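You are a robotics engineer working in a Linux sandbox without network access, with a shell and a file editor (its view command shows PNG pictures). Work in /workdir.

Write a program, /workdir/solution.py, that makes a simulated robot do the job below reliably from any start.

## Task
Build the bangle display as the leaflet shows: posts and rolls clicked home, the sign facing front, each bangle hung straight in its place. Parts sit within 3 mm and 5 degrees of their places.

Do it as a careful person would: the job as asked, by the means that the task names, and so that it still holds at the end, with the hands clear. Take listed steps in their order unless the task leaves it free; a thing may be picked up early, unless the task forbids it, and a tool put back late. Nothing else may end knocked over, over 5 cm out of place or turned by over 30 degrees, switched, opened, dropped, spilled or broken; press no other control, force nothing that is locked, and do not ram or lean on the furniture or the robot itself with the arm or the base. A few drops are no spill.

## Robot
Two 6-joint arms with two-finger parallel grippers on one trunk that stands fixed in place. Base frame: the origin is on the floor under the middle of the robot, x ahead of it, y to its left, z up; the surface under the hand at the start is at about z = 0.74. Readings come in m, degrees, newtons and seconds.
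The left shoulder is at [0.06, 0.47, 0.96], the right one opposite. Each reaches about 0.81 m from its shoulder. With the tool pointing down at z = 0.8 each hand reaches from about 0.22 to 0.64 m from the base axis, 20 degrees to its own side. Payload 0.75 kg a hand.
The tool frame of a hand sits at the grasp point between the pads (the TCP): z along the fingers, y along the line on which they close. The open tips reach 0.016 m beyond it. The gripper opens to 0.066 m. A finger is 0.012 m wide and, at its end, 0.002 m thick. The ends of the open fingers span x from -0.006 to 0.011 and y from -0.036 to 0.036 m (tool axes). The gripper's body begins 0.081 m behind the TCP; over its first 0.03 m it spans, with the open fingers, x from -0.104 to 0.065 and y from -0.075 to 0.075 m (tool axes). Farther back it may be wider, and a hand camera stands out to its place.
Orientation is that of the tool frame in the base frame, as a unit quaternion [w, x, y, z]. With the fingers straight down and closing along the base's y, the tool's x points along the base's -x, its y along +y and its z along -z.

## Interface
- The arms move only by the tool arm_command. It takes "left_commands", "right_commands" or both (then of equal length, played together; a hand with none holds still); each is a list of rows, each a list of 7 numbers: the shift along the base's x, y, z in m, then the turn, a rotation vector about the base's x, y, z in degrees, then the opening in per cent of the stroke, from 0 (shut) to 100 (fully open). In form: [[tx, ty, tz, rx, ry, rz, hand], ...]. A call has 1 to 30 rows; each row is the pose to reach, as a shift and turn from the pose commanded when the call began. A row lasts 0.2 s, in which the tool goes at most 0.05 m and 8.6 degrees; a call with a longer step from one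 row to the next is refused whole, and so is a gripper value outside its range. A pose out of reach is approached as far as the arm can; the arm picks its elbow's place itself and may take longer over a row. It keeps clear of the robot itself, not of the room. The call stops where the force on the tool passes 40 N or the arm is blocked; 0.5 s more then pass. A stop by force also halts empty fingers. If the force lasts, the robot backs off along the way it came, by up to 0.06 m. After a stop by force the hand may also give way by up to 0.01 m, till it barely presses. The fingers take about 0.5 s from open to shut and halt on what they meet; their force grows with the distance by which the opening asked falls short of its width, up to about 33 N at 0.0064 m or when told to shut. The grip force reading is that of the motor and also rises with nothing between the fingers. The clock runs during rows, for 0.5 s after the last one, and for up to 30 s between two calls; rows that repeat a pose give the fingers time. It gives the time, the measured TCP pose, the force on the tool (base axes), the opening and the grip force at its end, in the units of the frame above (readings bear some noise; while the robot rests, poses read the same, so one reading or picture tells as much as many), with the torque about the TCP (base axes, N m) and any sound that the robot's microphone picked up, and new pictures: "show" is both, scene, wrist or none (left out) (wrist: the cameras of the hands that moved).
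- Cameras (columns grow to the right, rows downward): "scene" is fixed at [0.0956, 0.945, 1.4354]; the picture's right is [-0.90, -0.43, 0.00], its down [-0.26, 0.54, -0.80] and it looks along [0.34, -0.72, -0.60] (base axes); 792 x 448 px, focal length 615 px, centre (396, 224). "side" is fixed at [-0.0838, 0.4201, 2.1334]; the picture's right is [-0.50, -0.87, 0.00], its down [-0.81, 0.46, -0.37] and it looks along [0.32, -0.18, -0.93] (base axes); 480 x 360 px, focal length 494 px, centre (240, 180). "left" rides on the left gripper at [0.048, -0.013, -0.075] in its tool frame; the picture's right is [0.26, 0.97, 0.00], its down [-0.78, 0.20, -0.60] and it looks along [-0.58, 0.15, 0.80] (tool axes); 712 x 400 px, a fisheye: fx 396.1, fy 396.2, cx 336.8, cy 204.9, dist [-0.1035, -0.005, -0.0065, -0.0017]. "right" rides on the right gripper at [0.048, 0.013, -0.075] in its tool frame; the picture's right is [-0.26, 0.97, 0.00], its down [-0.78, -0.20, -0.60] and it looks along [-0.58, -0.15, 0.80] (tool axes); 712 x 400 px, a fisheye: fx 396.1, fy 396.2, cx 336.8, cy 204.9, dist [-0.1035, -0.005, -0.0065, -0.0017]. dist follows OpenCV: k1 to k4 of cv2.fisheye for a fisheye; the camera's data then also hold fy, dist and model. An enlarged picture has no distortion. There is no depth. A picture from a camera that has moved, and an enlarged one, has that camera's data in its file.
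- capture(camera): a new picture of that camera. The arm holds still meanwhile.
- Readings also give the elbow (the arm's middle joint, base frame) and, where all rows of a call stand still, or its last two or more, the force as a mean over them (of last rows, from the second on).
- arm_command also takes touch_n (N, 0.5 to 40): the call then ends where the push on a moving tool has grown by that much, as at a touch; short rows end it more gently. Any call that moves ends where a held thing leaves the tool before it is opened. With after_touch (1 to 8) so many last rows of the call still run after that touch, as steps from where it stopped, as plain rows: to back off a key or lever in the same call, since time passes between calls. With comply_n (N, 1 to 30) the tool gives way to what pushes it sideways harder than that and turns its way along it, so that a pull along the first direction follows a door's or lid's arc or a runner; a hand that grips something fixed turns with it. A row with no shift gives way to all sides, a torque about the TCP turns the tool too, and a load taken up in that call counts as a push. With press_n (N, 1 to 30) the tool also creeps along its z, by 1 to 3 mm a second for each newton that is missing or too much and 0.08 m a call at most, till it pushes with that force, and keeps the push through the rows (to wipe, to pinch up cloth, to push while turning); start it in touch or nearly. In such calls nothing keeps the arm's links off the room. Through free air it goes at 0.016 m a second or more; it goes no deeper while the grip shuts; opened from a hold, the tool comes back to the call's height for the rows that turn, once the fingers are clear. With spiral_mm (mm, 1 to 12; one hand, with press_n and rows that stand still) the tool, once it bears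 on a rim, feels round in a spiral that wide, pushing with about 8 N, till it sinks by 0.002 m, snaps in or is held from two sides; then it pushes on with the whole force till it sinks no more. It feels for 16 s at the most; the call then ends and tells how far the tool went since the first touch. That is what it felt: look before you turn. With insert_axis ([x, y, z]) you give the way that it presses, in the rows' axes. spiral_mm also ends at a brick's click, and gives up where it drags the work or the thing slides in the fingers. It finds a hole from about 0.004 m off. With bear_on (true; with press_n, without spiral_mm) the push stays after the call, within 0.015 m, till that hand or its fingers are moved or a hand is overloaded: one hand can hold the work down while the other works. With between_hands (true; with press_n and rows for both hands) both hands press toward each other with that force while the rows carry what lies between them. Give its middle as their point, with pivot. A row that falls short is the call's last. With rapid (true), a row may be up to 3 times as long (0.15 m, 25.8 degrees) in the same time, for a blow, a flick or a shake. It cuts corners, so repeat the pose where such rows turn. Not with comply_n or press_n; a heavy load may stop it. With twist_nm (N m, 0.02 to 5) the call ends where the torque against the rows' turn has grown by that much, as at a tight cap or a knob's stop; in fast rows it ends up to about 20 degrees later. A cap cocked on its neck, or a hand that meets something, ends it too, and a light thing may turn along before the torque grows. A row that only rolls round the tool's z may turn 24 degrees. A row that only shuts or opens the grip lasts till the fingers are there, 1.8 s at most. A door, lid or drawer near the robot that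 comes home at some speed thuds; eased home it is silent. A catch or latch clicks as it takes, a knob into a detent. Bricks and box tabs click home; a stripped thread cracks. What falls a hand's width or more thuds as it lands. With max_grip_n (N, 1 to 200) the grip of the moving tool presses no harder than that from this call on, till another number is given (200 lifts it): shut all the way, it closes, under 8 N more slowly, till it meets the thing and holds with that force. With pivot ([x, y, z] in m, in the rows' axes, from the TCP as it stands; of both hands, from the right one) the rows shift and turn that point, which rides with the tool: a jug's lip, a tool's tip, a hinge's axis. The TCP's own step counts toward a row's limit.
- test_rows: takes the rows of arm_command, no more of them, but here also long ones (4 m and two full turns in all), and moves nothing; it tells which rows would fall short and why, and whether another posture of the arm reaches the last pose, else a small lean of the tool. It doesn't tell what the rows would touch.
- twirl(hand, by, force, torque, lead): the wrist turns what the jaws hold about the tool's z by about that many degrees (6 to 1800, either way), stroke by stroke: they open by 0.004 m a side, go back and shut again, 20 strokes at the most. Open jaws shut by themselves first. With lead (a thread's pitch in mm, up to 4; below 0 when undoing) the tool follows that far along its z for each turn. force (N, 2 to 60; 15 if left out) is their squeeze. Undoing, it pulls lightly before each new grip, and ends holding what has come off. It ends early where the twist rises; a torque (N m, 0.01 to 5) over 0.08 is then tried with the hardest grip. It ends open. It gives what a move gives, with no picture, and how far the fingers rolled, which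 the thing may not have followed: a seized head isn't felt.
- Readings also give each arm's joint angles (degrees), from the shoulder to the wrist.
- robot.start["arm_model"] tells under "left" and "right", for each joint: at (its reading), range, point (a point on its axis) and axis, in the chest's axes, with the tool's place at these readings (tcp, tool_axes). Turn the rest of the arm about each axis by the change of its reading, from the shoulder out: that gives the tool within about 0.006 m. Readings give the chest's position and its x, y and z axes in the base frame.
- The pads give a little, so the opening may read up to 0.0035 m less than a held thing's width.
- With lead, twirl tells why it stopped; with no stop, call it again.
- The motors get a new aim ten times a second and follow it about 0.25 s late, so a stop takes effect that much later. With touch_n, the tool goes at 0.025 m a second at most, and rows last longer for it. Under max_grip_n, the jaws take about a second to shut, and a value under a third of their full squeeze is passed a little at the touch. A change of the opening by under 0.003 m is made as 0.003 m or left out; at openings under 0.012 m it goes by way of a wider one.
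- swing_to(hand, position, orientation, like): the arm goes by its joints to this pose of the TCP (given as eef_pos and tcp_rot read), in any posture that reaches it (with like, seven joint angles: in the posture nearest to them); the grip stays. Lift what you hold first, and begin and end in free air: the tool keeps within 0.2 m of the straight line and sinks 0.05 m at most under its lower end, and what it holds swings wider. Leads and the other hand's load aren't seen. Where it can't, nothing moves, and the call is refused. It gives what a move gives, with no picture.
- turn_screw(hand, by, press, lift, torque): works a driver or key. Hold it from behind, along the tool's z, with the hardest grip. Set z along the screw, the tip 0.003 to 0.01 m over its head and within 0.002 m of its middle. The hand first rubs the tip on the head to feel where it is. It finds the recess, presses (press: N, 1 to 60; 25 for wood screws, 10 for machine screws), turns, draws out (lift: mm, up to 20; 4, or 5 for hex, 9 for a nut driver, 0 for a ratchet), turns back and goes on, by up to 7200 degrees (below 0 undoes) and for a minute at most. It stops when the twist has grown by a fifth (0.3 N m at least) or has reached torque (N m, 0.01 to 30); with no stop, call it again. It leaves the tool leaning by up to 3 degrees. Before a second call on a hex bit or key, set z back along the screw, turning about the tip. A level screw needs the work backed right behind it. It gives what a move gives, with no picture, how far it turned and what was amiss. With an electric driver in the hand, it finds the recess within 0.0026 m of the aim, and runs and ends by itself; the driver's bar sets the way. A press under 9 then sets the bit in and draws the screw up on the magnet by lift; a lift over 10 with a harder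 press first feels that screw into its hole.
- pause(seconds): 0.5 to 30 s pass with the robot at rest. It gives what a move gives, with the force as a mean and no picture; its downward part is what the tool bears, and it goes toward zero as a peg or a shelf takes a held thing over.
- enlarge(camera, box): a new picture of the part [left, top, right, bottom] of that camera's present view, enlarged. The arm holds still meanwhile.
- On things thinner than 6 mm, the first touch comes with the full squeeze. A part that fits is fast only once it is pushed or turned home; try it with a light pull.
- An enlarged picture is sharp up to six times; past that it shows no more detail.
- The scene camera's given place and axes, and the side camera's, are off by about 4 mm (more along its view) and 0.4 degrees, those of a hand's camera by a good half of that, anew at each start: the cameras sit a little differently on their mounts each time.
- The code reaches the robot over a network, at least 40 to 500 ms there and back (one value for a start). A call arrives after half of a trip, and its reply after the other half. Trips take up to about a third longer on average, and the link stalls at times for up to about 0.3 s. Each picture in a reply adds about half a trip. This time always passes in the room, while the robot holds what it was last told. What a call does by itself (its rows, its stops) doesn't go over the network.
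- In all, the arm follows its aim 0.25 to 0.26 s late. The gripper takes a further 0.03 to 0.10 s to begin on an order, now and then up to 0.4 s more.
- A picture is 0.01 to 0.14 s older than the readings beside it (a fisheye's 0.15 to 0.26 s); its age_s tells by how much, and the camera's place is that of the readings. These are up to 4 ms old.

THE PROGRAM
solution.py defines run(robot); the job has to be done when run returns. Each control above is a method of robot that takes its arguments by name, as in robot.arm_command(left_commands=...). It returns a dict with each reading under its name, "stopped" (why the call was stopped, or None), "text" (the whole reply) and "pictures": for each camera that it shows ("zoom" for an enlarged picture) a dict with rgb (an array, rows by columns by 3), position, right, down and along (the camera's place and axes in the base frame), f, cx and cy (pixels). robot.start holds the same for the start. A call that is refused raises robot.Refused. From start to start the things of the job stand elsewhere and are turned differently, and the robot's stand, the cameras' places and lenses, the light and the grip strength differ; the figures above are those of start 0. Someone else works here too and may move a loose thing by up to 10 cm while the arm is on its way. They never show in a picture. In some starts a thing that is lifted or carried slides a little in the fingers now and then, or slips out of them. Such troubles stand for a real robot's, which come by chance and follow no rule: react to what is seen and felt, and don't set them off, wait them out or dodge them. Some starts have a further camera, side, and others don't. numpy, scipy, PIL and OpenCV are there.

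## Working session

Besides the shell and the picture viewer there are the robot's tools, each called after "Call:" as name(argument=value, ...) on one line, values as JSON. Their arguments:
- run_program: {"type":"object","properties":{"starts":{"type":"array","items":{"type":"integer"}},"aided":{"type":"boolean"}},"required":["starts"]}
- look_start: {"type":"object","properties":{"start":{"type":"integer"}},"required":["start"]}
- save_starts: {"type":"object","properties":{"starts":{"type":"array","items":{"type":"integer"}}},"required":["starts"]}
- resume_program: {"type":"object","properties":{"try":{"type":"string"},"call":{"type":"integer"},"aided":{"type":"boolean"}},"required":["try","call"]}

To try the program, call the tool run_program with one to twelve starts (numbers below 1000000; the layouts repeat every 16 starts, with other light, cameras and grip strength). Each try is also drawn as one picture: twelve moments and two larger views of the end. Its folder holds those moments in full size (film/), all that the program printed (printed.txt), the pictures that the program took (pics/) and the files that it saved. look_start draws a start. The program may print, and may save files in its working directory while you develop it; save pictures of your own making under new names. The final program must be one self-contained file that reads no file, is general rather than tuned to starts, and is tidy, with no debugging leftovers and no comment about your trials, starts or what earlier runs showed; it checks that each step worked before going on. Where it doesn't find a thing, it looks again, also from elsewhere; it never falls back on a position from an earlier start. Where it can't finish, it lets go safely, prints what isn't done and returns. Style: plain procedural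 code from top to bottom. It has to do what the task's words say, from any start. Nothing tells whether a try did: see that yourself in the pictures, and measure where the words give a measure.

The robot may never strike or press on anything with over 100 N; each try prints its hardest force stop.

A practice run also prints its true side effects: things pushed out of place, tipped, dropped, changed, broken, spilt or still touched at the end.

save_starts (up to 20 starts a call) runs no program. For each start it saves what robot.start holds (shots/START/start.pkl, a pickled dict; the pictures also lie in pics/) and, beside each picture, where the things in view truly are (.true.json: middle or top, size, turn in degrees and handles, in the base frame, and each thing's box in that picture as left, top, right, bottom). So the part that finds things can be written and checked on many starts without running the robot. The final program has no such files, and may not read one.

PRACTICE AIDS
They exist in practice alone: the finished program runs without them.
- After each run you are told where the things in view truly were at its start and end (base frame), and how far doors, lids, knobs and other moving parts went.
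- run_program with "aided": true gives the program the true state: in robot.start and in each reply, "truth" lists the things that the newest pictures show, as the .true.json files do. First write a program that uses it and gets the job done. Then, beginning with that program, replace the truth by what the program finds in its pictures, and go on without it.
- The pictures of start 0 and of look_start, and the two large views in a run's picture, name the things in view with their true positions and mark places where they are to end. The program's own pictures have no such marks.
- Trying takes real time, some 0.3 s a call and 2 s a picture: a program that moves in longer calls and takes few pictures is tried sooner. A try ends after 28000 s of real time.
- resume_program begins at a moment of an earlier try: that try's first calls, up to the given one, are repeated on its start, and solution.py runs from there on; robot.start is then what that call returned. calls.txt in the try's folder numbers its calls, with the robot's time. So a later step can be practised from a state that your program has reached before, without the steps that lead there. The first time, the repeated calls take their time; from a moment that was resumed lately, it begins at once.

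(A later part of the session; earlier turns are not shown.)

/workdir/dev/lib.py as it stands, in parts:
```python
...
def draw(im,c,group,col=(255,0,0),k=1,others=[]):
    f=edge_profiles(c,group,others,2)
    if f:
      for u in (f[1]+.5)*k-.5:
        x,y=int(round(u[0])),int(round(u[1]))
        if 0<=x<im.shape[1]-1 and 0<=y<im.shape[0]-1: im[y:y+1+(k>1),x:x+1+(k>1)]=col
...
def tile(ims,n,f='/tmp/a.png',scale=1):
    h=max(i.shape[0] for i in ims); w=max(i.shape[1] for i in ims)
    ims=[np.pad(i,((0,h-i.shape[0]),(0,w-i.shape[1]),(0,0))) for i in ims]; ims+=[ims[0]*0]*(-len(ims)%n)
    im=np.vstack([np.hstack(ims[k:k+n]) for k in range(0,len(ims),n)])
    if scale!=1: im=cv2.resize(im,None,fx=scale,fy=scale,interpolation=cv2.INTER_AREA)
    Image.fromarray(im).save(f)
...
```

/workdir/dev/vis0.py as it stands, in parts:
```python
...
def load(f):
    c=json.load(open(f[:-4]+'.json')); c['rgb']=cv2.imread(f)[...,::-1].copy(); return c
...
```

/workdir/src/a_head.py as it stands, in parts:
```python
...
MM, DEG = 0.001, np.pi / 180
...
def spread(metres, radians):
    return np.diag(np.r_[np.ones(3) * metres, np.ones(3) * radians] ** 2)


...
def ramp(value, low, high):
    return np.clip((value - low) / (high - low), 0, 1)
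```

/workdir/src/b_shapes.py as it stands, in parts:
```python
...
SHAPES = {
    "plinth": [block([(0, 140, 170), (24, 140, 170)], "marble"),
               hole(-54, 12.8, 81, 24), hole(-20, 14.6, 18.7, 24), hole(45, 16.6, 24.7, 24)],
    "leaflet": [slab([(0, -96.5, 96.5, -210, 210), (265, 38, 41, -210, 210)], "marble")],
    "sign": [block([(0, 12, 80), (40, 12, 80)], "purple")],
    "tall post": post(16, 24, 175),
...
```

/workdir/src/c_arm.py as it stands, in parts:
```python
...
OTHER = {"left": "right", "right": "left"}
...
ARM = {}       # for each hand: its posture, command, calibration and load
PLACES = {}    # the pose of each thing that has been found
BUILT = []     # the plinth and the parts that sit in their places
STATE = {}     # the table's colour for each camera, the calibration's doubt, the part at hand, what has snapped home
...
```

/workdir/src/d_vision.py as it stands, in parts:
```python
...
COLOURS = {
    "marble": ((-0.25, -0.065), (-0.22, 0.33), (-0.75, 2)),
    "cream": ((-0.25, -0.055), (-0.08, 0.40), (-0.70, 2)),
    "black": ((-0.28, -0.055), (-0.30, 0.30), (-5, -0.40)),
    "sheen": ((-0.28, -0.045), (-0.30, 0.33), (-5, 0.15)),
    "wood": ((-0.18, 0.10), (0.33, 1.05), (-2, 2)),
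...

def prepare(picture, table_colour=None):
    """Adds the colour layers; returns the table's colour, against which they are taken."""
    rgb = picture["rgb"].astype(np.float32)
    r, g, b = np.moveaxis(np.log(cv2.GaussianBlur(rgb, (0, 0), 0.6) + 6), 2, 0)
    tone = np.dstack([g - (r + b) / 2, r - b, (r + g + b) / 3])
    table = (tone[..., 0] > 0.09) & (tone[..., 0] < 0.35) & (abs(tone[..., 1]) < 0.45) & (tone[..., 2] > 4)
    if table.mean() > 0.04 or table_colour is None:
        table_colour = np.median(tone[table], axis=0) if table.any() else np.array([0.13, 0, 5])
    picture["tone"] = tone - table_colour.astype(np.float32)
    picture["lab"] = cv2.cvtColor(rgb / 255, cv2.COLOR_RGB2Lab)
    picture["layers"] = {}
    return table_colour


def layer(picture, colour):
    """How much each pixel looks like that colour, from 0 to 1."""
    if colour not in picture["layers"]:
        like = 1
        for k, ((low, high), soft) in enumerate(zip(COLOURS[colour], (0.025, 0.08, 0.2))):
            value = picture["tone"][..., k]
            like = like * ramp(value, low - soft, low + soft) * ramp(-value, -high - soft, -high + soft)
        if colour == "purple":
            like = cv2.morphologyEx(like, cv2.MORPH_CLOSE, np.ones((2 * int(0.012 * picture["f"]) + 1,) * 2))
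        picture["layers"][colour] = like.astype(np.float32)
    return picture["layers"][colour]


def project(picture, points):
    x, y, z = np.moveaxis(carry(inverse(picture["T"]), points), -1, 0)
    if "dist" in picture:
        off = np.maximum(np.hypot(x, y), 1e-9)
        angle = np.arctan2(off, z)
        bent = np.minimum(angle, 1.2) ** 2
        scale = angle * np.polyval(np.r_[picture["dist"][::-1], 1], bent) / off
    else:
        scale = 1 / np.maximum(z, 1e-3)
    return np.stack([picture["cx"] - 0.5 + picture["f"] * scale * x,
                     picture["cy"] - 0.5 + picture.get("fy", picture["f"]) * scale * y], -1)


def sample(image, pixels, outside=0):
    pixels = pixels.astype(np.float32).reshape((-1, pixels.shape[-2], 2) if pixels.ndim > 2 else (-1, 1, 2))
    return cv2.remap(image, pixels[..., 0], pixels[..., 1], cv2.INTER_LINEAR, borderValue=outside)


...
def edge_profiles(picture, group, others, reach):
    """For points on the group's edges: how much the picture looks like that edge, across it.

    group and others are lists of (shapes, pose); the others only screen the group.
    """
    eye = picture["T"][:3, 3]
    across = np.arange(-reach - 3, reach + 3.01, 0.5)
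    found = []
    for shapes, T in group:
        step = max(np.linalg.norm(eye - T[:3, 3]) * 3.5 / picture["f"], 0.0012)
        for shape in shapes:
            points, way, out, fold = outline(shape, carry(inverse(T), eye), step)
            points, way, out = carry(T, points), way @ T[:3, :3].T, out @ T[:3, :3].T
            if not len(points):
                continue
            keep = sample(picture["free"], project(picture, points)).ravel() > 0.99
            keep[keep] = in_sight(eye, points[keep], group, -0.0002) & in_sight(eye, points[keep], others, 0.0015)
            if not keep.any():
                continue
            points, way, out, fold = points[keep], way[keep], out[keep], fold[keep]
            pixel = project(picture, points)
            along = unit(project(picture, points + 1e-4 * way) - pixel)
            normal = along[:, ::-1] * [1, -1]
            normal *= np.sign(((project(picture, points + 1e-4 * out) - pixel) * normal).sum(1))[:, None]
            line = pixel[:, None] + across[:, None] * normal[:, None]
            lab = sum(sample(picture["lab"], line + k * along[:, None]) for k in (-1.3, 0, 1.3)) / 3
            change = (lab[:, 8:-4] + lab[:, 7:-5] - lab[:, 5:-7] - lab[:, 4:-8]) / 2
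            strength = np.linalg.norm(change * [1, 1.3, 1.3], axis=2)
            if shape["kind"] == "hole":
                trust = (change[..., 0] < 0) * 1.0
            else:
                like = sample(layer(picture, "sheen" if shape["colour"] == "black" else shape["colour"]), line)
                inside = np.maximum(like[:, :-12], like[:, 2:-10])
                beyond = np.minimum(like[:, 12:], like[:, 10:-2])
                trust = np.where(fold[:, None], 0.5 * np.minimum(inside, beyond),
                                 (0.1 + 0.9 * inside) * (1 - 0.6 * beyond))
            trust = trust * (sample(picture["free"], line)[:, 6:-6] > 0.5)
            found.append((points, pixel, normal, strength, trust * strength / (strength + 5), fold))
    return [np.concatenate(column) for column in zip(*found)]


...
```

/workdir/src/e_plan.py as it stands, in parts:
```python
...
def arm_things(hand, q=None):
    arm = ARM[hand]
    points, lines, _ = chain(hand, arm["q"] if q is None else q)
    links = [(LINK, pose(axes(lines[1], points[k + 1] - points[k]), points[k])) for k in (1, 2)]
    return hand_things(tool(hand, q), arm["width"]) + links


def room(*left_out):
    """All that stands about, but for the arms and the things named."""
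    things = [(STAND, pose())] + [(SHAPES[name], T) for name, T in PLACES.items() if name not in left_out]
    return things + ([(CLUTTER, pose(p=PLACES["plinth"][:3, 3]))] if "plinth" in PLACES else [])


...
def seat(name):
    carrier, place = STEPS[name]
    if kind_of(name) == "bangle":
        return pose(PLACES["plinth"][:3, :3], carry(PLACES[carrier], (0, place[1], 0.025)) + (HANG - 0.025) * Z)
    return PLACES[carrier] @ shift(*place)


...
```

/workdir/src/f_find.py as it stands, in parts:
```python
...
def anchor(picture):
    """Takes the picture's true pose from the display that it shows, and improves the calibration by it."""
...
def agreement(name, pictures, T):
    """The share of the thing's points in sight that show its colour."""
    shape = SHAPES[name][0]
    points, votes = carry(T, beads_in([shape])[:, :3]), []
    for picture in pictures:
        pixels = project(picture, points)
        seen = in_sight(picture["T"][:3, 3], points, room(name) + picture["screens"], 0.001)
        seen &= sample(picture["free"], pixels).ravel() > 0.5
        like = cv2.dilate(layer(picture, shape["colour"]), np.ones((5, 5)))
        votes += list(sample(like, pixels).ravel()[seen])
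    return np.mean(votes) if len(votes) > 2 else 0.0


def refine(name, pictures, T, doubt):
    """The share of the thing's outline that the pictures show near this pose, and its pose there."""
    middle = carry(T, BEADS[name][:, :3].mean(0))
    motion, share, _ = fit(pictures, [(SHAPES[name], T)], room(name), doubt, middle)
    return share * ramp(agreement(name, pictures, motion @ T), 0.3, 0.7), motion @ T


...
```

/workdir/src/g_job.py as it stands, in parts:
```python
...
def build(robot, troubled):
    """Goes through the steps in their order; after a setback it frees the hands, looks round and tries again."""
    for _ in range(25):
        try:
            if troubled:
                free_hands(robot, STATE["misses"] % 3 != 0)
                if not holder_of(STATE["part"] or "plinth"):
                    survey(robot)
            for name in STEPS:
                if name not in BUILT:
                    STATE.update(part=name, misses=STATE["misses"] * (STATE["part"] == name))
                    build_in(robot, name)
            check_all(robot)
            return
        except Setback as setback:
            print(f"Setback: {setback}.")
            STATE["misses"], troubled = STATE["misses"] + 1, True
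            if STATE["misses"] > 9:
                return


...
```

```bash
cd /workdir && sed -i 's/if not holder_of(STATE\["part"\] or "plinth"):/if not any(arm["held"] for arm in ARM.values()):/' src/g_job.py && dev/mk
```

```text
(no output)
```

Call:
run_program(starts=[3,0,11], aided=true)

```text
start 3: the program ran to its end; ended at 2497 s after 849 calls; force stops 2, the hardest at 40 N; side effects: none; picture: runs/012_start3/film.png
truly, at the start (base frame, m): orange bangle middle [0.299, -0.16, 0.745], turned -83.0 degrees; blue bangle middle [0.26, 0.15, 0.745], turned -94.0 degrees; pink bangle middle [0.394, -0.364, 0.745], turned -116.0 degrees; green bangle middle [0.396, 0.38, 0.745], turned -167.0 degrees; name sign middle [0.314, 0.007, 0.76], turned -28.0 degrees; short post middle [0.388, 0.205, 0.747], turned 179.0 degrees; black roll middle [0.477, 0.217, 0.759], turned -119.0 degrees; tall post middle [0.481, -0.235, 0.748], turned 0.0 degrees; cream roll middle [0.545, -0.193, 0.759], turned -77.0 degrees; marble plinth middle [0.455, 0.0, 0.752], turned -90.0 degrees
truly, at the end (base frame, m): orange bangle middle [0.435, 0.047, 0.849], turned 0.0 degrees; blue bangle middle [0.435, -0.048, 0.849], turned 176.0 degrees; pink bangle middle [0.499, 0.046, 0.924], turned 180.0 degrees; green bangle middle [0.501, -0.049, 0.925], turned -2.0 degrees; name sign middle [0.401, 0.0, 0.77], turned -90.0 degrees; short post middle [0.435, 0.0, 0.8], turned 91.0 degrees; black roll middle [0.435, 0.0, 0.859], turned 90.0 degrees; tall post middle [0.5, 0.0, 0.838], turned 89.0 degrees; cream roll middle [0.5, 0.0, 0.934], turned -89.0 degrees
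Setback: the blue bangle is not to be found.
Setback: the right arm was stopped: stopped in row 8 (right hand): the force on the tool passed its limit at 40 N (the readings are from after the stop); the commanded pose is now the measured one.
Setback: the right arm was stopped: stopped in row 1 (right hand): the force on the tool passed its limit at 40 N (the readings are from after the stop); the commanded pose is now the measured one.
Setback: the blue bangle is not seen where it should be.
Setback: the blue bangle is not to be found.
Setback: the blue bangle is not to be found.
Setback: the blue bangle is not to be found.
Setback: the blue bangle is not to be found.
Setback: the blue bangle is not to be found.
Setback: the blue bangle is not to be found.
Setback: the blue bangle is not to be found.
Not done: blue bangle.

start 0: the program ran to its end; ended at 1750 s after 626 calls; force stops 0; side effects: none; picture: runs/012_start0/film.png
truly, at the start (base frame, m): orange bangle middle [0.265, 0.007, 0.745], turned 99.0 degrees; blue bangle middle [0.255, 0.292, 0.745], turned -97.0 degrees; pink bangle middle [0.258, -0.113, 0.745], turned -111.0 degrees; green bangle middle [0.365, 0.432, 0.745], turned -5.0 degrees; name sign middle [0.359, 0.268, 0.76], turned -97.0 degrees; short post middle [0.41, 0.314, 0.747], turned -178.0 degrees; black roll middle [0.478, 0.43, 0.753], turned 100.0 degrees; tall post middle [0.394, -0.105, 0.748], turned -25.0 degrees; cream roll middle [0.52, -0.08, 0.759], turned -85.0 degrees; marble plinth middle [0.455, 0.15, 0.752], turned -90.0 degrees; leaflet middle [0.669, 0.408, 0.873], turned -91.0 degrees
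truly, at the end (base frame, m): orange bangle middle [0.265, 0.007, 0.745], turned 99.0 degrees; blue bangle middle [0.435, 0.103, 0.85], turned 1.0 degrees; pink bangle middle [0.258, -0.113, 0.745], turned -111.0 degrees; green bangle middle [0.365, 0.432, 0.745], turned -5.0 degrees; name sign middle [0.401, 0.15, 0.77], turned -90.0 degrees; short post middle [0.435, 0.15, 0.8], turned 91.0 degrees; black roll middle [0.435, 0.15, 0.859], turned 91.0 degrees; tall post middle [0.5, 0.15, 0.838], turned -89.0 degrees; cream roll middle [0.5, 0.15, 0.934], turned -87.0 degrees; leaflet middle [0.669, 0.408, 0.873], turned -91.0 degrees; marble plinth middle [0.455, 0.15, 0.752], turned -90.0 degrees
Setback: the blue bangle is not seen where it should be.
Setback: the blue bangle is not seen where it should be.
Setback: the blue bangle is not where it was.
Setback: the blue bangle is not to be found.
Setback: the blue bangle is not to be found.
Setback: the blue bangle is not to be found.
Setback: the blue bangle is not to be found.
Setback: the blue bangle is not to be found.
Setback: the blue bangle is not to be found.
Setback: the blue bangle is not to be found.
Not done: blue bangle, orange bangle, green bangle, pink bangle.

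start 11: the program ran to its end; ended at 1841 s after 677 calls; force stops 0; side effects: none; picture: runs/012_start11/film.png
truly, at the start (base frame, m): orange bangle middle [0.429, -0.092, 0.745], turned 60.0 degrees; blue bangle middle [0.43, 0.182, 0.745], turned -93.0 degrees; pink bangle middle [0.438, -0.24, 0.745], turned -92.0 degrees; green bangle middle [0.482, 0.401, 0.745], turned 156.0 degrees; name sign middle [0.444, 0.083, 0.76], turned -75.0 degrees; short post middle [0.537, 0.207, 0.747], turned 165.0 degrees; black roll middle [0.712, 0.241, 0.759], turned -104.0 degrees; tall post middle [0.523, -0.196, 0.748], turned -6.0 degrees; cream roll middle [0.684, -0.151, 0.759], turned -96.0 degrees; marble plinth middle [0.605, 0.05, 0.752], turned -90.0 degrees
truly, at the end (base frame, m): orange bangle middle [0.429, -0.092, 0.745], turned 60.0 degrees; blue bangle middle [0.589, 0.011, 0.849], turned 175.0 degrees; pink bangle middle [0.438, -0.24, 0.745], turned -92.0 degrees; green bangle middle [0.482, 0.401, 0.745], turned 156.0 degrees; name sign middle [0.553, 0.047, 0.77], turned -89.0 degrees; short post middle [0.587, 0.048, 0.8], turned 92.0 degrees; black roll middle [0.587, 0.048, 0.859], turned -86.0 degrees; tall post middle [0.652, 0.049, 0.838], turned -88.0 degrees; cream roll middle [0.652, 0.049, 0.934], turned -87.0 degrees
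Setback: a pose is out of reach.
Setback: a pose is out of reach.
Setback: a pose is out of reach.
Setback: a pose is out of reach.
Setback: a pose is out of reach.
Setback: something holds the right hand back.
Setback: the blue bangle is not seen where it should be.
Setback: the blue bangle sits badly.
Setback: the blue bangle is not seen where it should be.
Setback: the blue bangle is not seen where it should be.
Setback: the blue bangle sits badly.
Setback: the blue bangle sits badly.
Setback: the blue bangle sits badly.
Setback: the blue bangle is not seen where it should be.
Setback: the blue bangle is not seen where it should be.
Not done: blue bangle, orange bangle, green bangle, pink bangle.
```

```bash
cd /workdir; cat > dev/lg <<'E'
#!/bin/bash
# dev/lg RUN_START FROM TO [grep -v pattern]
awk -v a=$2 -v b=$3 '$1>=a && $1<=b' /workdir/runs/$1*/log.txt | grep -Ev "${4:-zzzz}" | sed 's/  */ /g; s/\[ /[/g; s/ \]/]/g' | cut -c1-${W:-170}
E
chmod +x dev/lg; for s in 3 0 11; do echo == $s; grep -E "build_in|SETBACK|end t" runs/012_start$s/log.txt | sed 's/  */ /g' | cut -c1-90 | head -26 | tr '\n' ';'; tail -1 runs/012_start$s/log.txt | cut -c1-50; done
```

```text
== 3
 22 build_in sign t=53; 69 build_in short post t=208;119 build_in tall post t=356;159 build_in black roll t=473;206 build_in cream roll t=607;256 build_in blue bangle t=746;266 SETBACK the blue bangle is not to be found;286 build_in blue bangle t=842;341 build_in orange bangle t=1016;384 build_in green bangle t=1157;443 build_in pink bangle t=1332;462 SETBACK the right arm was stopped: stopped in row 8 (right hand): the force on the too;484 build_in pink bangle t=1451;502 SETBACK the right arm was stopped: stopped in row 1 (right hand): the force on the too;524 build_in pink bangle t=1561;587 SETBACK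 the blue bangle is not seen where it should be;606 build_in blue bangle t=1814;615 SETBACK the blue bangle is not to be found;635 build_in blue bangle t=1908;653 SETBACK the blue bangle is not to be found;673 build_in blue bangle t=2006;689 SETBACK the blue bangle is not to be found;710 build_in blue bangle t=2106;729 SETBACK the blue bangle is not to be found;750 build_in blue bangle t=2222;768 SETBACK the blue bangle is not to be found;849 end t=2497 real 2700 cpu 147 ['plinth', 'short
== 0
 22 build_in sign t=54; 67 build_in short post t=194;101 build_in tall post t=289;148 build_in black roll t=414;186 build_in cream roll t=524;247 build_in blue bangle t=709;302 SETBACK the blue bangle is not seen where it should be;306 build_in blue bangle t=900;339 SETBACK the blue bangle is not seen where it should be;359 build_in blue bangle t=1053;370 SETBACK the blue bangle is not where it was;389 build_in blue bangle t=1140;406 SETBACK the blue bangle is not to be found;425 build_in blue bangle t=1231;441 SETBACK the blue bangle is not to be found;460 build_in blue bangle t=1314;479 SETBACK the blue bangle is not to be found;499 build_in blue bangle t=1415;516 SETBACK the blue bangle is not to be found;536 build_in blue bangle t=1510;552 SETBACK the blue bangle is not to be found;572 build_in blue bangle t=1602;588 SETBACK the blue bangle is not to be found;608 build_in blue bangle t=1699;624 SETBACK the blue bangle is not to be found;626 end t=1750 real 1936 cpu 97 ['plinth', 'sign', 'short post', 'tall post', 'black roll';626 end t=1750 real 1936 cpu 97 ['plinth', 'sign',
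== 11
 21 build_in sign t=53; 43 SETBACK a pose is out of reach; 45 build_in sign t=134; 46 SETBACK a pose is out of reach; 46 build_in sign t=136; 47 SETBACK a pose is out of reach; 72 build_in sign t=198;143 build_in short post t=421;183 build_in tall post t=531;241 build_in black roll t=679;248 SETBACK a pose is out of reach;268 build_in black roll t=743;274 SETBACK a pose is out of reach;294 build_in black roll t=815;336 build_in cream roll t=924;375 build_in blue bangle t=1018;422 SETBACK something holds the right hand back;448 build_in blue bangle t=1232;457 SETBACK the blue bangle is not seen where it should be;478 build_in blue bangle t=1308;483 SETBACK the blue bangle sits badly;502 build_in blue bangle t=1372;511 SETBACK the blue bangle is not seen where it should be;532 build_in blue bangle t=1448;540 SETBACK the blue bangle is not seen where it should be;561 build_in blue bangle t=1520;677 end t=1841 real 1947 cpu 85 ['plinth', 'sign',
```

```bash
cd /workdir && dev/lg 012_start3 256 345 "ease|grip"; cat >> dev/lib.py <<'E'
import gzip
def loadlook(run,n):
    f=glob.glob(f'/workdir/runs/{run}*/look{n:03d}.pkl')[0]
    c,A,P,B,S=pickle.load(gzip.open(f))
    for d,e in ((ARM,A),(PLACES,P),(STATE,S)): d.clear(); d.update(e)
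    BUILT[:]=B; c['free']=c['free'].astype(np.float32); c['screens']=arm_things(OTHER[c['hand']]); prepare(c,S.get((c['hand'],'table'))); return c
def loadstate(run,n):
    _,A,P,B,S=pickle.load(gzip.open(glob.glob(f'/workdir/runs/{run}*/state{n:03d}.pkl')[0]))
    for d,e in ((ARM,A),(PLACES,P),(STATE,S)): d.clear(); d.update(e)
    BUILT[:]=B
    for v in STATE.values():
        if isinstance(v,dict) and 'free' in v: v['free']=v['free'].astype(np.float32)
E
ls runs/012_start3/look5[6-9]*
```

```text
256 refine cream roll 2 0.86 [0.37 -0.39 -0.73]mm [0.08 -1.02 1.49]deg o256_026
256 observed cream roll [0.32 -0.2 -0.73]mm [0.08 -1.02 1.48]deg truth ([0.5, 0.0, 0.934], -89.0, 0)
256 build_in blue bangle t=746
256 locate blue bangle t=746
260 anchor left False 0.00 [0. 0. 0.]mm [0. 0. 0.]deg o260_027
260 anchor left False 0.00 [0. -0. 0.]mm [0. 0. 0.]deg o260_028
260 refine blue bangle 2 0.40 [-3.27 -0.67 0.81]mm [0.52 6.93 0.02]deg o260_029
260 refine blue bangle 2 0.40 [-2.55 -3.08 -0.59]mm [-3. 0.71 -0.01]deg o260_030
260 refine blue bangle 2 0.44 [-2.49 -0.83 -0.09]mm [-0.08 6.8 0.02]deg o260_031
260 refine blue bangle 2 0.45 [-1.76 -1.51 -1.68]mm [0.03 -0.17 -0.]deg o260_032
262 anchor left False 0.00 [0. 0. 0.]mm [0. 0. 0.]deg o262_033
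262 anchor left False 0.00 [0. -0. 0.]mm [0. 0. 0.]deg o262_034
262 anchor left False 0.00 [-0. 0. 0.]mm [0. 0. 0.]deg o262_035
262 refine blue bangle 3 0.38 [0.69 -2.37 1.14]mm [-0.37 -4.43 0.11]deg o262_036
262 refine blue bangle 3 0.40 [-1.2 -2.83 -2.76]mm [0.62 1.6 0.01]deg o262_037
262 refine blue bangle 3 0.42 [4.89 -1.95 -1.11]mm [-1.6 -0.44 0.01]deg o262_038
262 refine blue bangle 3 0.40 [-1.78 -2.04 -0.85]mm [-0.2 -0.05 0.]deg o262_039
264 anchor left False 0.00 [0. 0. 0.]mm [0. 0. 0.]deg o264_040
264 anchor left False 0.00 [0. -0. 0.]mm [0. 0. 0.]deg o264_041
264 anchor left False 0.00 [-0. 0. 0.]mm [0. 0. 0.]deg o264_042
264 anchor right False 0.00 [-0. 0. -0.]mm [0. 0. 0.]deg o264_043
264 refine blue bangle 3 0.31 [4.02 -1.09 -0.75]mm [-0.58 -1.59 0.04]deg o264_044
264 refine blue bangle 3 0.32 [2.74 -3.13 -2.97]mm [2.47 -0.99 -0.03]deg o264_045
264 refine blue bangle 3 0.32 [3.54 -3.6 -3.02]mm [0.52 -2.78 0.01]deg o264_046
264 refine blue bangle 3 0.34 [-1.7 -2.13 -1.67]mm [-1.31 0.46 0.02]deg o264_047
266 anchor left False 0.00 [0. 0. 0.]mm [0. 0. 0.]deg o266_048
266 anchor left False 0.00 [0. -0. 0.]mm [0. 0. 0.]deg o266_049
266 anchor left False 0.00 [-0. 0. 0.]mm [0. 0. 0.]deg o266_050
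266 anchor right False 0.00 [-0. 0. -0.]mm [0. 0. 0.]deg o266_051
266 anchor left False 0.00 [0. 0. 0.]mm [0. 0. 0.]deg o266_052
266 refine blue bangle 3 0.38 [-2.52 0.07 -4.75]mm [-1.29 -6.55 0.01]deg o266_053
266 refine blue bangle 3 0.36 [-1.85 -1.08 -6.5]mm [1.79 -8.8 0.]deg o266_054
266 refine blue bangle 3 0.38 [2.59 -1.41 0.83]mm [-3.25 2.92 -0.02]deg o266_055
266 refine blue bangle 3 0.35 [-1.73 -1.99 -0.89]mm [0.09 -0.41 0.]deg o266_056
266 SETBACK the blue bangle is not to be found
266 free_hands t=785
269 survey t=804
286 anchor left False 0.00 [0. -0. 0.]mm [0. 0. 0.]deg o286_057
286 found blue bangle [262. 151. 745.] [2. 1. -0.]
286 build_in blue bangle t=842
286 locate blue bangle t=842
290 anchor right False 0.00 [-0. -0. 0.]mm [0. 0. 0.]deg o290_058
290 anchor left False 0.00 [0. -0. 0.]mm [0. 0. 0.]deg o290_059
290 refine blue bangle 2 0.32 [0.83 0.08 5.31]mm [-0.2 0.26 -0.01]deg o290_060
290 refine blue bangle 2 0.30 [0.65 0.28 4.64]mm [0.09 0.15 -0.]deg o290_061
290 refine blue bangle 2 0.30 [1.89 2.71 2.63]mm [-1.94 3.29 0.]deg o290_062
290 refine blue bangle 2 0.32 [-1. -0.5 -0.93]mm [0.03 0.04 0.]deg o290_063
293 anchor right False 0.00 [-0. -0. 0.]mm [0. 0. 0.]deg o293_064
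293 anchor left False 0.00 [0. -0. 0.]mm [0. 0. 0.]deg o293_065
293 anchor left False 0.00 [-0. 0. 0.]mm [0. 0. 0.]deg o293_066
293 refine blue bangle 3 0.32 [-2.05 1.31 3.32]mm [0.86 1.95 0.01]deg o293_067
293 refine blue bangle 3 0.34 [-2.58 1.02 3.05]mm [0.52 -0.55 -0.02]deg o293_068
293 refine blue bangle 3 0.34 [-0.43 -0.76 0.64]mm [-6.34 -1.64 -0.04]deg o293_069
293 refine blue bangle 3 0.36 [-1.16 -0.2 -0.63]mm [0.33 -0.77 -0.01]deg o293_070
295 anchor right False 0.00 [-0. -0. 0.]mm [0. 0. 0.]deg o295_071
295 anchor left False 0.00 [0. -0. 0.]mm [0. 0. 0.]deg o295_072
295 anchor left False 0.00 [-0. 0. 0.]mm [0. 0. 0.]deg o295_073
295 anchor right False 0.00 [-0. -0. 0.]mm [0. 0. 0.]deg o295_074
295 refine blue bangle 3 0.36 [0.92 4.16 3.78]mm [3.22 -2.39 0.04]deg o295_075
295 refine blue bangle 3 0.34 [2.42 3.65 3.75]mm [-1.79 -1.14 -0.02]deg o295_076
295 refine blue bangle 3 0.36 [-0.14 1.39 0.78]mm [-0.92 -8.62 0.01]deg o295_077
295 refine blue bangle 3 0.37 [-1.17 0.06 -0.57]mm [-0.28 -0.65 0.01]deg o295_078
297 anchor right False 0.00 [-0. -0. 0.]mm [0. 0. 0.]deg o297_079
297 anchor left False 0.00 [0. -0. 0.]mm [0. 0. 0.]deg o297_080
297 anchor left False 0.00 [-0. 0. 0.]mm [0. 0. 0.]deg o297_081
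297 anchor right False 0.00 [-0. -0. 0.]mm [0. 0. 0.]deg o297_082
297 anchor left False 0.00 [0. 0. 0.]mm [0. 0. 0.]deg o297_083
297 refine blue bangle 3 0.36 [-1.36 0.87 0.57]mm [3.03 3.17 0.04]deg o297_084
297 refine blue bangle 3 0.40 [1.86 -0.59 -0.6]mm [0.98 -6.23 -0.01]deg o297_085
297 refine blue bangle 3 0.41 [0.32 0.08 5.23]mm [0.23 -0.14 0.]deg o297_086
297 refine blue bangle 3 0.40 [-1.41 0.45 -1.02]mm [0.24 -0.41 0.01]deg o297_087
297 located blue bangle [261. 152. 744.] err [1. 2. -1.] z [-0.98 -0.19 0.01] o297_088
297 pick blue bangle t=878
297 choice right z [-0.13 0.66 -0.74] y [-0.98 -0.19 0.01] at [7. 14. -34.] [60. 53. 67. 51. 35. -77.]
300 refine blue bangle 1 0.68 [-2.74 -4.25 -0.65]mm [-1.01 -0.44 0.03]deg o300_089
304 put blue bangle t=900
313 refine blue bangle 2 0.70 [-4.17 6.75 1.88]mm [-1.12 0.01 0.06]deg o313_090
313 observed blue bangle [-3.32 -49.61 12.2]mm [-1. -0.26 0.23]deg truth ([0.432, -0.097, 0.86], 180.0, 90)
320 refine blue bangle 2 0.72 [-0.01 -0.77 -0.82]mm [0.35 -0. -0.1]deg o320_091
320 observed blue bangle [0.99 -57.46 10.26]mm [0.59 -0.29 -0.31]deg truth ([0.436, -0.104, 0.859], -180.0, 91)
329 refine blue bangle 2 0.67 [-0.16 0.5 0.97]mm [0.04 -0. 0.28]deg o329_092
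329 observed blue bangle [0.63 2.07 6.45]mm [0.53 -0.03 0.17]deg truth ([0.436, -0.045, 0.855], -180.0, 91)
330 let_go right t=982
341 refine blue bangle 2 0.60 [0.3 -0.67 0.06]mm [-0.06 0. -0.26]deg o341_093
341 observed blue bangle [0.21 -0.61 0.06]mm [-0.06 0. -0.26]deg truth ([0.435, -0.047, 0.849], 180.0, 90)
341 build_in orange bangle t=1016
341 locate orange bangle t=1016
runs/012_start3/look561.pkl
runs/012_start3/look563.pkl
runs/012_start3/look571.pkl
runs/012_start3/look573.pkl
runs/012_start3/look576.pkl
runs/012_start3/look579.pkl
runs/012_start3/look582.pkl
runs/012_start3/look584.pkl
runs/012_start3/look585.pkl
runs/012_start3/look586.pkl
runs/012_start3/look587.pkl
runs/012_start3/look591.pkl
runs/012_start3/look593.pkl
runs/012_start3/look595.pkl
runs/012_start3/look597.pkl
```

```bash
cd /workdir && cat > dev/t3.py <<'E'
exec(open('/workdir/dev/lib.py').read())
ims=[];ims2=[]
for run,n,name in [('012_start3',297,'blue bangle'),('012_start3',587,'blue bangle'),('012_start3',582,'green bangle'),('012_start3',582,'pink bangle'),('012_start3',341,'blue bangle'),('012_start3',582,'orange bangle')]:
    c=loadlook(run,n)
    if name not in PLACES: PLACES[name]=seat(name)
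    if n!=297: anchor(c)
    sh,T=refine(name,[c],PLACES[name],spread(.002,2*DEG)); print(n,name,sh,agreement(name,[c],T))
    im=c['rgb'].copy(); draw(im,c,[(SHAPES[name],T)],(255,0,0),1,room(name))
    u=project(c,T[:3,3]).astype(int).clip(210,502); L=layer(c,SHAPES[name][0]['colour'])
    ims.append(im[u[1]-210:u[1]+210,u[0]-210:u[0]+210]); ims2.append((np.dstack([L]*3)*255).astype(np.uint8)[u[1]-210:u[1]+210,u[0]-210:u[0]+210])
tile(ims[:3]+ims2[:3]+ims[3:],3)
E
python3 dev/t3.py
```

```text
297 blue bangle 0.46875 0.7555364
587 blue bangle 0.5483870967741935 0.7585426
582 green bangle 0.0 0.0
582 pink bangle 0.0 0.0
341 blue bangle 0.6623376623376623 0.984375
582 orange bangle 0.6964285714285714 0.8666667
```

View /tmp/a.png

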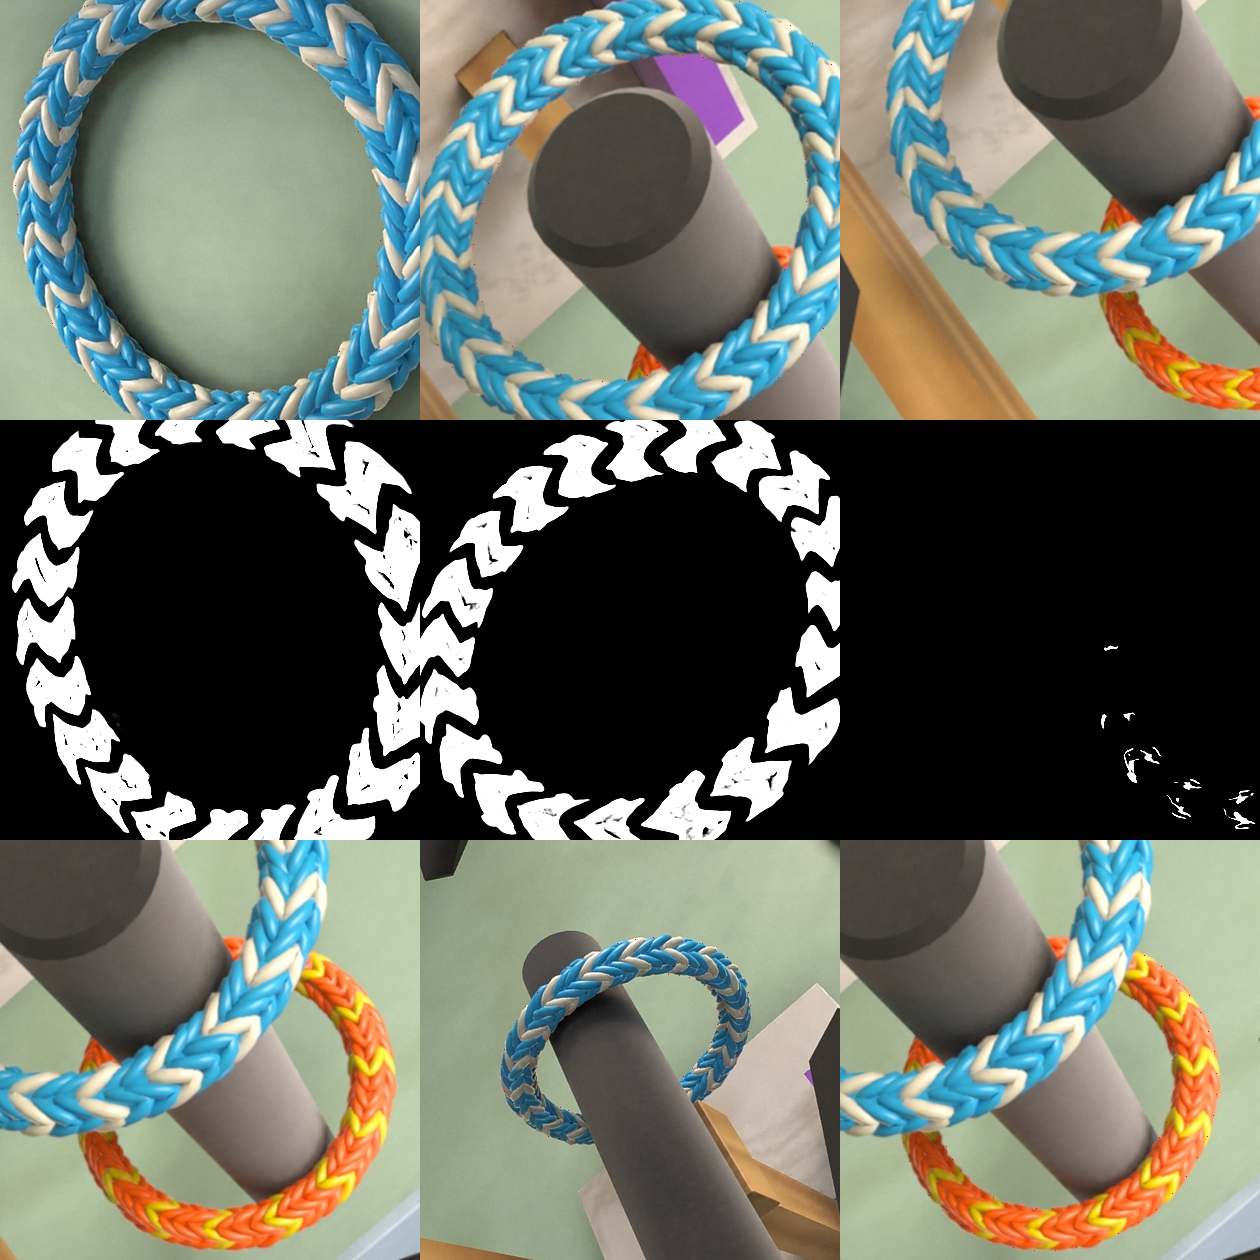

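```bash
cd /workdir && cat > dev/ed.py <<'E'
def sub(p,a,b,n=1):
    p=p if '/' in p else __import__('glob').glob(f'/workdir/src/{p}*')[0]
    s=open(p).read(); assert a in s,(p,a[:60]); open(p,'w').write(s.replace(a,b) if n==0 else s.replace(a,b,n))
def cut(p,a,b,new):
    p=p if '/' in p else __import__('glob').glob(f'/workdir/src/{p}*')[0]
    s=open(p).read(); i=s.index(a); j=s.index(b,i) if b else len(s); open(p,'w').write(s[:i]+new+s[j:])
E
python3 - <<'E'
exec(open('dev/ed.py').read())
cut('d','def layer(','def project(','''def layer(picture, colour, far=0.4):
    """How much each pixel looks like that colour, from 0 to 1; letters and odd strands seen that far off are filled in."""
    gap = int(0.003 * picture["f"] / far) if colour in PATTERNED else 0
    if (colour, gap) not in picture["layers"]:
        like = 1
        for k, ((low, high), soft) in enumerate(zip(COLOURS[colour], (0.025, 0.08, 0.2))):
            value = picture["tone"][..., k]
            like = like * ramp(value, low - soft, low + soft) * ramp(-value, -high - soft, -high + soft)
        if gap:
            like = cv2.morphologyEx(like, cv2.MORPH_CLOSE, cv2.getStructuringElement(cv2.MORPH_ELLIPSE, (2 * gap + 1,) * 2))
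        picture["layers"][colour, gap] = like.astype(np.float32)
    return picture["layers"][colour, gap]


''')
sub('d','''}


def prepare''','''}
PATTERNED = ("purple", "pink", "orange", "green", "blue")


def prepare''')
sub('d','''        step = max(np.linalg.norm(eye - T[:3, 3]) * 3.5 / picture["f"], 0.0012)
''','''        far = round(np.linalg.norm(eye - T[:3, 3]) * 25 + 0.5) / 25
        step = max(far * 3.5 / picture["f"], 0.0012)
''')
cut('d','''            line = pixel[:, None] + across''','''            trust = trust * (sample''','''            coarse = max(1, 0.0005 * picture["f"] / far) if shape["kind"] == "ring" else 1
            line = pixel[:, None] + coarse * across[:, None] * normal[:, None]
            own = layer(picture, "sheen" if shape.get("colour") == "black" else shape.get("colour", "table"), far)
            image = 50 * cv2.GaussianBlur(own, (0, 0), 0.7 * coarse) if shape["kind"] == "ring" else picture["lab"]
            shade = np.atleast_3d(sum(sample(image, line + k * coarse * along[:, None]) for k in (-1.3, 0, 1.3)) / 3)
            change = (shade[:, 8:-4] + shade[:, 7:-5] - shade[:, 5:-7] - shade[:, 4:-8]) / 2
            strength = np.linalg.norm(change * [1, 1.3, 1.3][:change.shape[2]], axis=2)
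            if shape["kind"] == "hole":
                trust = (change[..., 0] < 0) * 1.0
            else:
                like = sample(own, line)
                inside = np.maximum(like[:, :-12], like[:, 2:-10])
                beyond = np.minimum(like[:, 12:], like[:, 10:-2])
                trust = np.where(fold[:, None], 0.5 * np.minimum(inside, beyond),
                                 (0.1 + 0.9 * inside) * (1 - 0.6 * beyond))
''')
sub('d','found.append((points, pixel, normal,','found.append((points, pixel, normal / coarse,')
sub('f','''        like = cv2.dilate(layer(picture, shape["colour"]), np.ones((5, 5)))''','''        like = cv2.dilate(layer(picture, shape["colour"], 0.2), np.ones((5, 5)))''')
E
sed -i "s/('012_start3',582,'green bangle'),('012_start3',582,'pink bangle')/('012_start3',443,'green bangle'),('012_start3',573,'pink bangle')/; s/L=layer(c,SHAPES\[name\]\[0\]\['colour'\])/L=layer(c,SHAPES[name][0]['colour'],.2)/" dev/t3.py; python3 dev/t3.py; dev/lg 012_start3 443 565 "anchor|found|located|locate"
```

```text
297 blue bangle 0.96875 1.0
587 blue bangle 0.8279569892473119 1.0
443 green bangle 0.9866666666666667 1.0
573 pink bangle 0.9733333333333334 1.0
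341 blue bangle 0.7662337662337663 1.0
582 orange bangle 0.8571428571428571 1.0
443 refine green bangle 2 0.76 [0.2 -1.82 0.62]mm [-0.45 0. -1.8]deg o443_117
443 observed green bangle [0.22 -1.85 0.62]mm [-0.45 0. -1.81]deg truth ([0.501, -0.049, 0.925], -2.0, 90)
443 build_in pink bangle t=1332
448 refine pink bangle 2 0.52 [0.71 -0.74 4.17]mm [0.31 0.48 -0.]deg o448_120
448 refine pink bangle 2 0.52 [-1.77 -0.8 2.86]mm [-2.38 -7.6 -0.04]deg o448_121
448 refine pink bangle 2 0.50 [-0.15 -3.69 -0.09]mm [5.6 10.52 -0.01]deg o448_122
448 refine pink bangle 2 0.48 [-1.2 -0.59 3.2]mm [-0.19 -0.25 -0.]deg o448_123
450 refine pink bangle 3 0.42 [-0.73 -0.45 1.04]mm [7.12 5.72 0.1]deg o450_127
450 refine pink bangle 3 0.41 [0.62 -1.12 1.89]mm [3.04 8.57 0.06]deg o450_128
450 refine pink bangle 3 0.41 [0.72 -1.61 1.62]mm [3.73 9.19 0.1]deg o450_129
450 refine pink bangle 3 0.45 [-1.19 -0.87 3.]mm [0.75 -0.05 0.]deg o450_130
452 refine pink bangle 3 0.43 [-3.13 2.25 0.59]mm [-2.23 1.86 -0.02]deg o452_135
452 refine pink bangle 3 0.43 [-3.27 2.95 0.35]mm [-1.54 2.07 -0.02]deg o452_136
452 refine pink bangle 3 0.42 [-0.78 -2.39 2.24]mm [-2.17 2.91 -0.04]deg o452_137
452 refine pink bangle 3 0.43 [-1.71 -1.23 1.92]mm [-0.48 -0.03 0.]deg o452_138
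452 pick pink bangle t=1363
452 choice right z [0.01 -0. -1.] y [-0.31 0.95 -0.] at [-31. 7. -14.] [12. 19. 120. 1. 39. -5.]
456 refine pink bangle 1 0.90 [-1.17 1.09 0.21]mm [-0.08 0.39 -0.01]deg o456_140
462 >> arm_command stopped in row 8 (right hand): the force on the tool passed its limit at 40 N (the readings are from after the ['stops so far: 1, the hardest at 40 N']
462 SETBACK the right arm was stopped: stopped in row 8 (right hand): the force on the tool passed its limit at 40 N (the readings are from after the stop); the commanded
462 free_hands t=1396
462 let_go right t=1396
463 >> arm_command ['stops so far: 1, the hardest at 40 N']
463 grip right 47 -> 47.3 0.2
464 >> arm_command ['stops so far: 1, the hardest at 40 N']
465 >> arm_command ['stops so far: 1, the hardest at 40 N']
466 >> swing_to ['stops so far: 1, the hardest at 40 N']
466 swing right
467 >> arm_command ['stops so far: 1, the hardest at 40 N']
467 survey t=1408
468 >> arm_command ['stops so far: 1, the hardest at 40 N']
470 >> arm_command ['stops so far: 1, the hardest at 40 N']
472 >> arm_command ['stops so far: 1, the hardest at 40 N']
474 >> arm_command ['stops so far: 1, the hardest at 40 N']
476 >> arm_command ['stops so far: 1, the hardest at 40 N']
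477 >> arm_command ['stops so far: 1, the hardest at 40 N']
479 >> arm_command ['stops so far: 1, the hardest at 40 N']
481 >> arm_command ['stops so far: 1, the hardest at 40 N']
483 >> arm_command ['stops so far: 1, the hardest at 40 N']
484 build_in pink bangle t=1451
485 >> arm_command ['stops so far: 1, the hardest at 40 N']
487 >> arm_command ['stops so far: 1, the hardest at 40 N']
488 refine pink bangle 2 0.53 [-1.89 -1.35 3.36]mm [5.95 0.66 0.02]deg o488_144
488 refine pink bangle 2 0.50 [0.17 0.03 3.1]mm [4.14 -4.18 0.]deg o488_145
488 refine pink bangle 2 0.49 [0.97 -1.74 2.21]mm [7.34 -2.94 0.01]deg o488_146
488 refine pink bangle 2 0.57 [-1.39 0.87 -0.93]mm [-0.23 0.31 -0.]deg o488_147
489 >> arm_command ['stops so far: 1, the hardest at 40 N']
490 refine pink bangle 3 0.40 [-1.79 -1. 2.93]mm [1.95 1.22 0.01]deg o490_151
490 refine pink bangle 3 0.38 [-3.43 -0.68 1.3]mm [8.79 0.47 0.01]deg o490_152
490 refine pink bangle 3 0.41 [-2.32 -0.44 3.59]mm [0.39 0.47 0.]deg o490_153
490 refine pink bangle 3 0.43 [-1.32 0.97 -0.9]mm [-0.39 0.49 -0.01]deg o490_154
491 >> arm_command ['stops so far: 1, the hardest at 40 N']
492 >> arm_command ['stops so far: 1, the hardest at 40 N']
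493 refine pink bangle 3 0.40 [-3.06 -0.82 1.22]mm [6.07 1.44 0.06]deg o493_159
493 refine pink bangle 3 0.41 [1.59 -3.65 0.28]mm [0.71 4.88 -0.03]deg o493_160
493 refine pink bangle 3 0.38 [0.02 -1.01 2.48]mm [-1.87 -2.84 -0.02]deg o493_161
493 refine pink bangle 3 0.42 [-0.88 0.77 -0.51]mm [-0.42 -0.03 -0.]deg o493_162
493 pick pink bangle t=1482
493 choice right z [-0.3 0.35 -0.89] y [0.76 0.65 0.] at [33. 7. -10.] [5. 34. 99. 25. 64. 41.]
494 >> arm_command ['stops so far: 1, the hardest at 40 N']
495 refine pink bangle 1 0.88 [-0.38 -0.5 0.47]mm [0.2 -0.18 0.01]deg o495_164
496 >> arm_command ['stops so far: 1, the hardest at 40 N']
497 >> arm_command ['stops so far: 1, the hardest at 40 N']
498 >> arm_command ['stops so far: 1, the hardest at 40 N']
499 >> arm_command ['stops so far: 1, the hardest at 40 N']
500 >> arm_command ['stops so far: 1, the hardest at 40 N']
501 >> arm_command ['stops so far: 1, the hardest at 40 N']
501 ease 5 [-0.48 2.41 2.26]mm [-0.07 0.14 -0.02]deg trim [0.55 1. 0.08 -0.05 -0.73 -0.25]
502 >> arm_command stopped in row 1 (right hand): the force on the tool passed its limit at 40 N (the readings are from after the ['stops so far: 2, the hardest at 40 N']
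502 SETBACK the right arm was stopped: stopped in row 1 (right hand): the force on the tool passed its limit at 40 N (the readings are from after the stop); the commanded
502 free_hands t=1506
502 let_go right t=1506
503 >> arm_command ['stops so far: 2, the hardest at 40 N']
503 grip right 29 -> 28.7 0.1
504 >> arm_command ['stops so far: 2, the hardest at 40 N']
505 >> arm_command ['stops so far: 2, the hardest at 40 N']
506 >> swing_to ['stops so far: 2, the hardest at 40 N']
506 swing right
507 >> arm_command ['stops so far: 2, the hardest at 40 N']
507 survey t=1519
508 >> arm_command ['stops so far: 2, the hardest at 40 N']
510 >> arm_command ['stops so far: 2, the hardest at 40 N']
512 >> arm_command ['stops so far: 2, the hardest at 40 N']
514 >> arm_command ['stops so far: 2, the hardest at 40 N']
516 >> arm_command ['stops so far: 2, the hardest at 40 N']
517 >> arm_command ['stops so far: 2, the hardest at 40 N']
519 >> arm_command ['stops so far: 2, the hardest at 40 N']
521 >> arm_command ['stops so far: 2, the hardest at 40 N']
523 >> arm_command ['stops so far: 2, the hardest at 40 N']
524 build_in pink bangle t=1561
525 >> arm_command ['stops so far: 2, the hardest at 40 N']
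527 >> arm_command ['stops so far: 2, the hardest at 40 N']
528 refine pink bangle 2 0.55 [3.65 -1.65 0.17]mm [-3.86 5.17 -0.05]deg o528_167
528 refine pink bangle 2 0.48 [3.42 0.56 2.28]mm [-2.35 6.51 -0.07]deg o528_168
528 refine pink bangle 2 0.53 [0.47 -3.27 0.42]mm [4.21 -10.62 0.08]deg o528_169
528 refine pink bangle 2 0.52 [-2.73 -0.23 -0.78]mm [-0.27 0.56 -0.01]deg o528_170
528 pick pink bangle t=1572
528 choice right z [0.07 0.23 -0.97] y [-0.96 0.29 -0.] at [-18. 13. -29.] [7. 19. 121. 22. 35. -83.]
529 >> arm_command ['stops so far: 2, the hardest at 40 N']
530 refine pink bangle 1 0.87 [0.14 -0.23 0.99]mm [-0.1 0.02 -0.]deg o530_172
531 >> arm_command ['stops so far: 2, the hardest at 40 N']
532 >> arm_command ['stops so far: 2, the hardest at 40 N']
533 >> arm_command ['stops so far: 2, the hardest at 40 N']
533 ease 2 [0.25 0.64 0.09]mm [-0.04 -0.12 0.36]deg trim [0.11 -0.04 -0. 0.03 0.16 -0.11]
534 >> arm_command ['stops so far: 2, the hardest at 40 N']
534 grip right 0 -> 8.8 33.1
535 >> arm_command ['stops so far: 2, the hardest at 40 N']
535 put pink bangle t=1591
535 pass_on pink bangle t=1591
536 >> arm_command ['stops so far: 2, the hardest at 40 N']
537 >> arm_command ['stops so far: 2, the hardest at 40 N']
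538 >> arm_command ['stops so far: 2, the hardest at 40 N']
539 refine pink bangle 1 0.88 [1.21 0.98 -2.28]mm [2.43 -2.68 -2.38]deg o539_173
540 >> arm_command ['stops so far: 2, the hardest at 40 N']
541 >> arm_command ['stops so far: 2, the hardest at 40 N']
542 >> arm_command ['stops so far: 2, the hardest at 40 N']
543 >> arm_command ['stops so far: 2, the hardest at 40 N']
543 ease 3 [0.04 -0.27 0.05]mm [-0.23 -0.14 0.07]deg trim [-0.53 -0.71 0.28 -0.95 -0.66 0.14]
544 >> arm_command ['stops so far: 2, the hardest at 40 N']
544 grip left 0 -> 9.8 32.9
544 let_go right t=1623
545 >> arm_command ['stops so far: 2, the hardest at 40 N']
545 grip right 25 -> 24.5 0.0
546 >> arm_command ['stops so far: 2, the hardest at 40 N']
547 >> arm_command ['stops so far: 2, the hardest at 40 N']
548 >> arm_command ['stops so far: 2, the hardest at 40 N']
549 >> arm_command ['stops so far: 2, the hardest at 40 N']
550 >> arm_command ['stops so far: 2, the hardest at 40 N']
551 >> arm_command ['stops so far: 2, the hardest at 40 N']
551 ease 2 [0.54 -0.59 -0.81]mm [0.27 -0.12 -0.37]deg trim [0.06 -0.47 0.61 0.3 -0.35 -0.15]
552 >> arm_command ['stops so far: 2, the hardest at 40 N']
553 >> arm_command ['stops so far: 2, the hardest at 40 N']
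555 >> arm_command ['stops so far: 2, the hardest at 40 N']
556 >> arm_command ['stops so far: 2, the hardest at 40 N']
557 refine pink bangle 2 0.90 [-0.83 1.18 0.03]mm [2.06 -0.04 1.33]deg o557_174
557 observed pink bangle [0.35 56.34 11.47]mm [2.1 -0.34 0.77]deg truth ([0.499, 0.104, 0.936], 179.0, 92)
558 >> arm_command ['stops so far: 2, the hardest at 40 N']
558 ease 1 [0.97 0.33 0.31]mm [0.17 -0.12 -0.09]deg trim [0.06 -0.47 0.61 0.3 -0.35 -0.15]
559 >> arm_command ['stops so far: 2, the hardest at 40 N']
560 >> arm_command ['stops so far: 2, the hardest at 40 N']
560 ease 1 [-0.11 -1.94 0.43]mm [0.11 -0.06 -0.18]deg trim [0.06 -0.47 0.61 0.3 -0.35 -0.15]
562 >> arm_command ['stops so far: 2, the hardest at 40 N']
563 refine pink bangle 2 0.74 [-0.48 0.39 -0.46]mm [-0.27 0.01 0.57]deg o563_175
563 observed pink bangle [-0.67 -3.16 6.16]mm [-0.43 -0.15 0.18]deg truth ([0.499, 0.044, 0.93], -180.0, 90)
564 >> arm_command ['stops so far: 2, the hardest at 40 N']
564 ease 1 [-0.05 -0.13 1.14]mm [0.2 -0.02 -0.27]deg trim [0.06 -0.47 0.61 0.3 -0.35 -0.15]
564 let_go left t=1685
565 >> arm_command ['stops so far: 2, the hardest at 40 N']
565 grip left 26 -> 25.5 0.1
```

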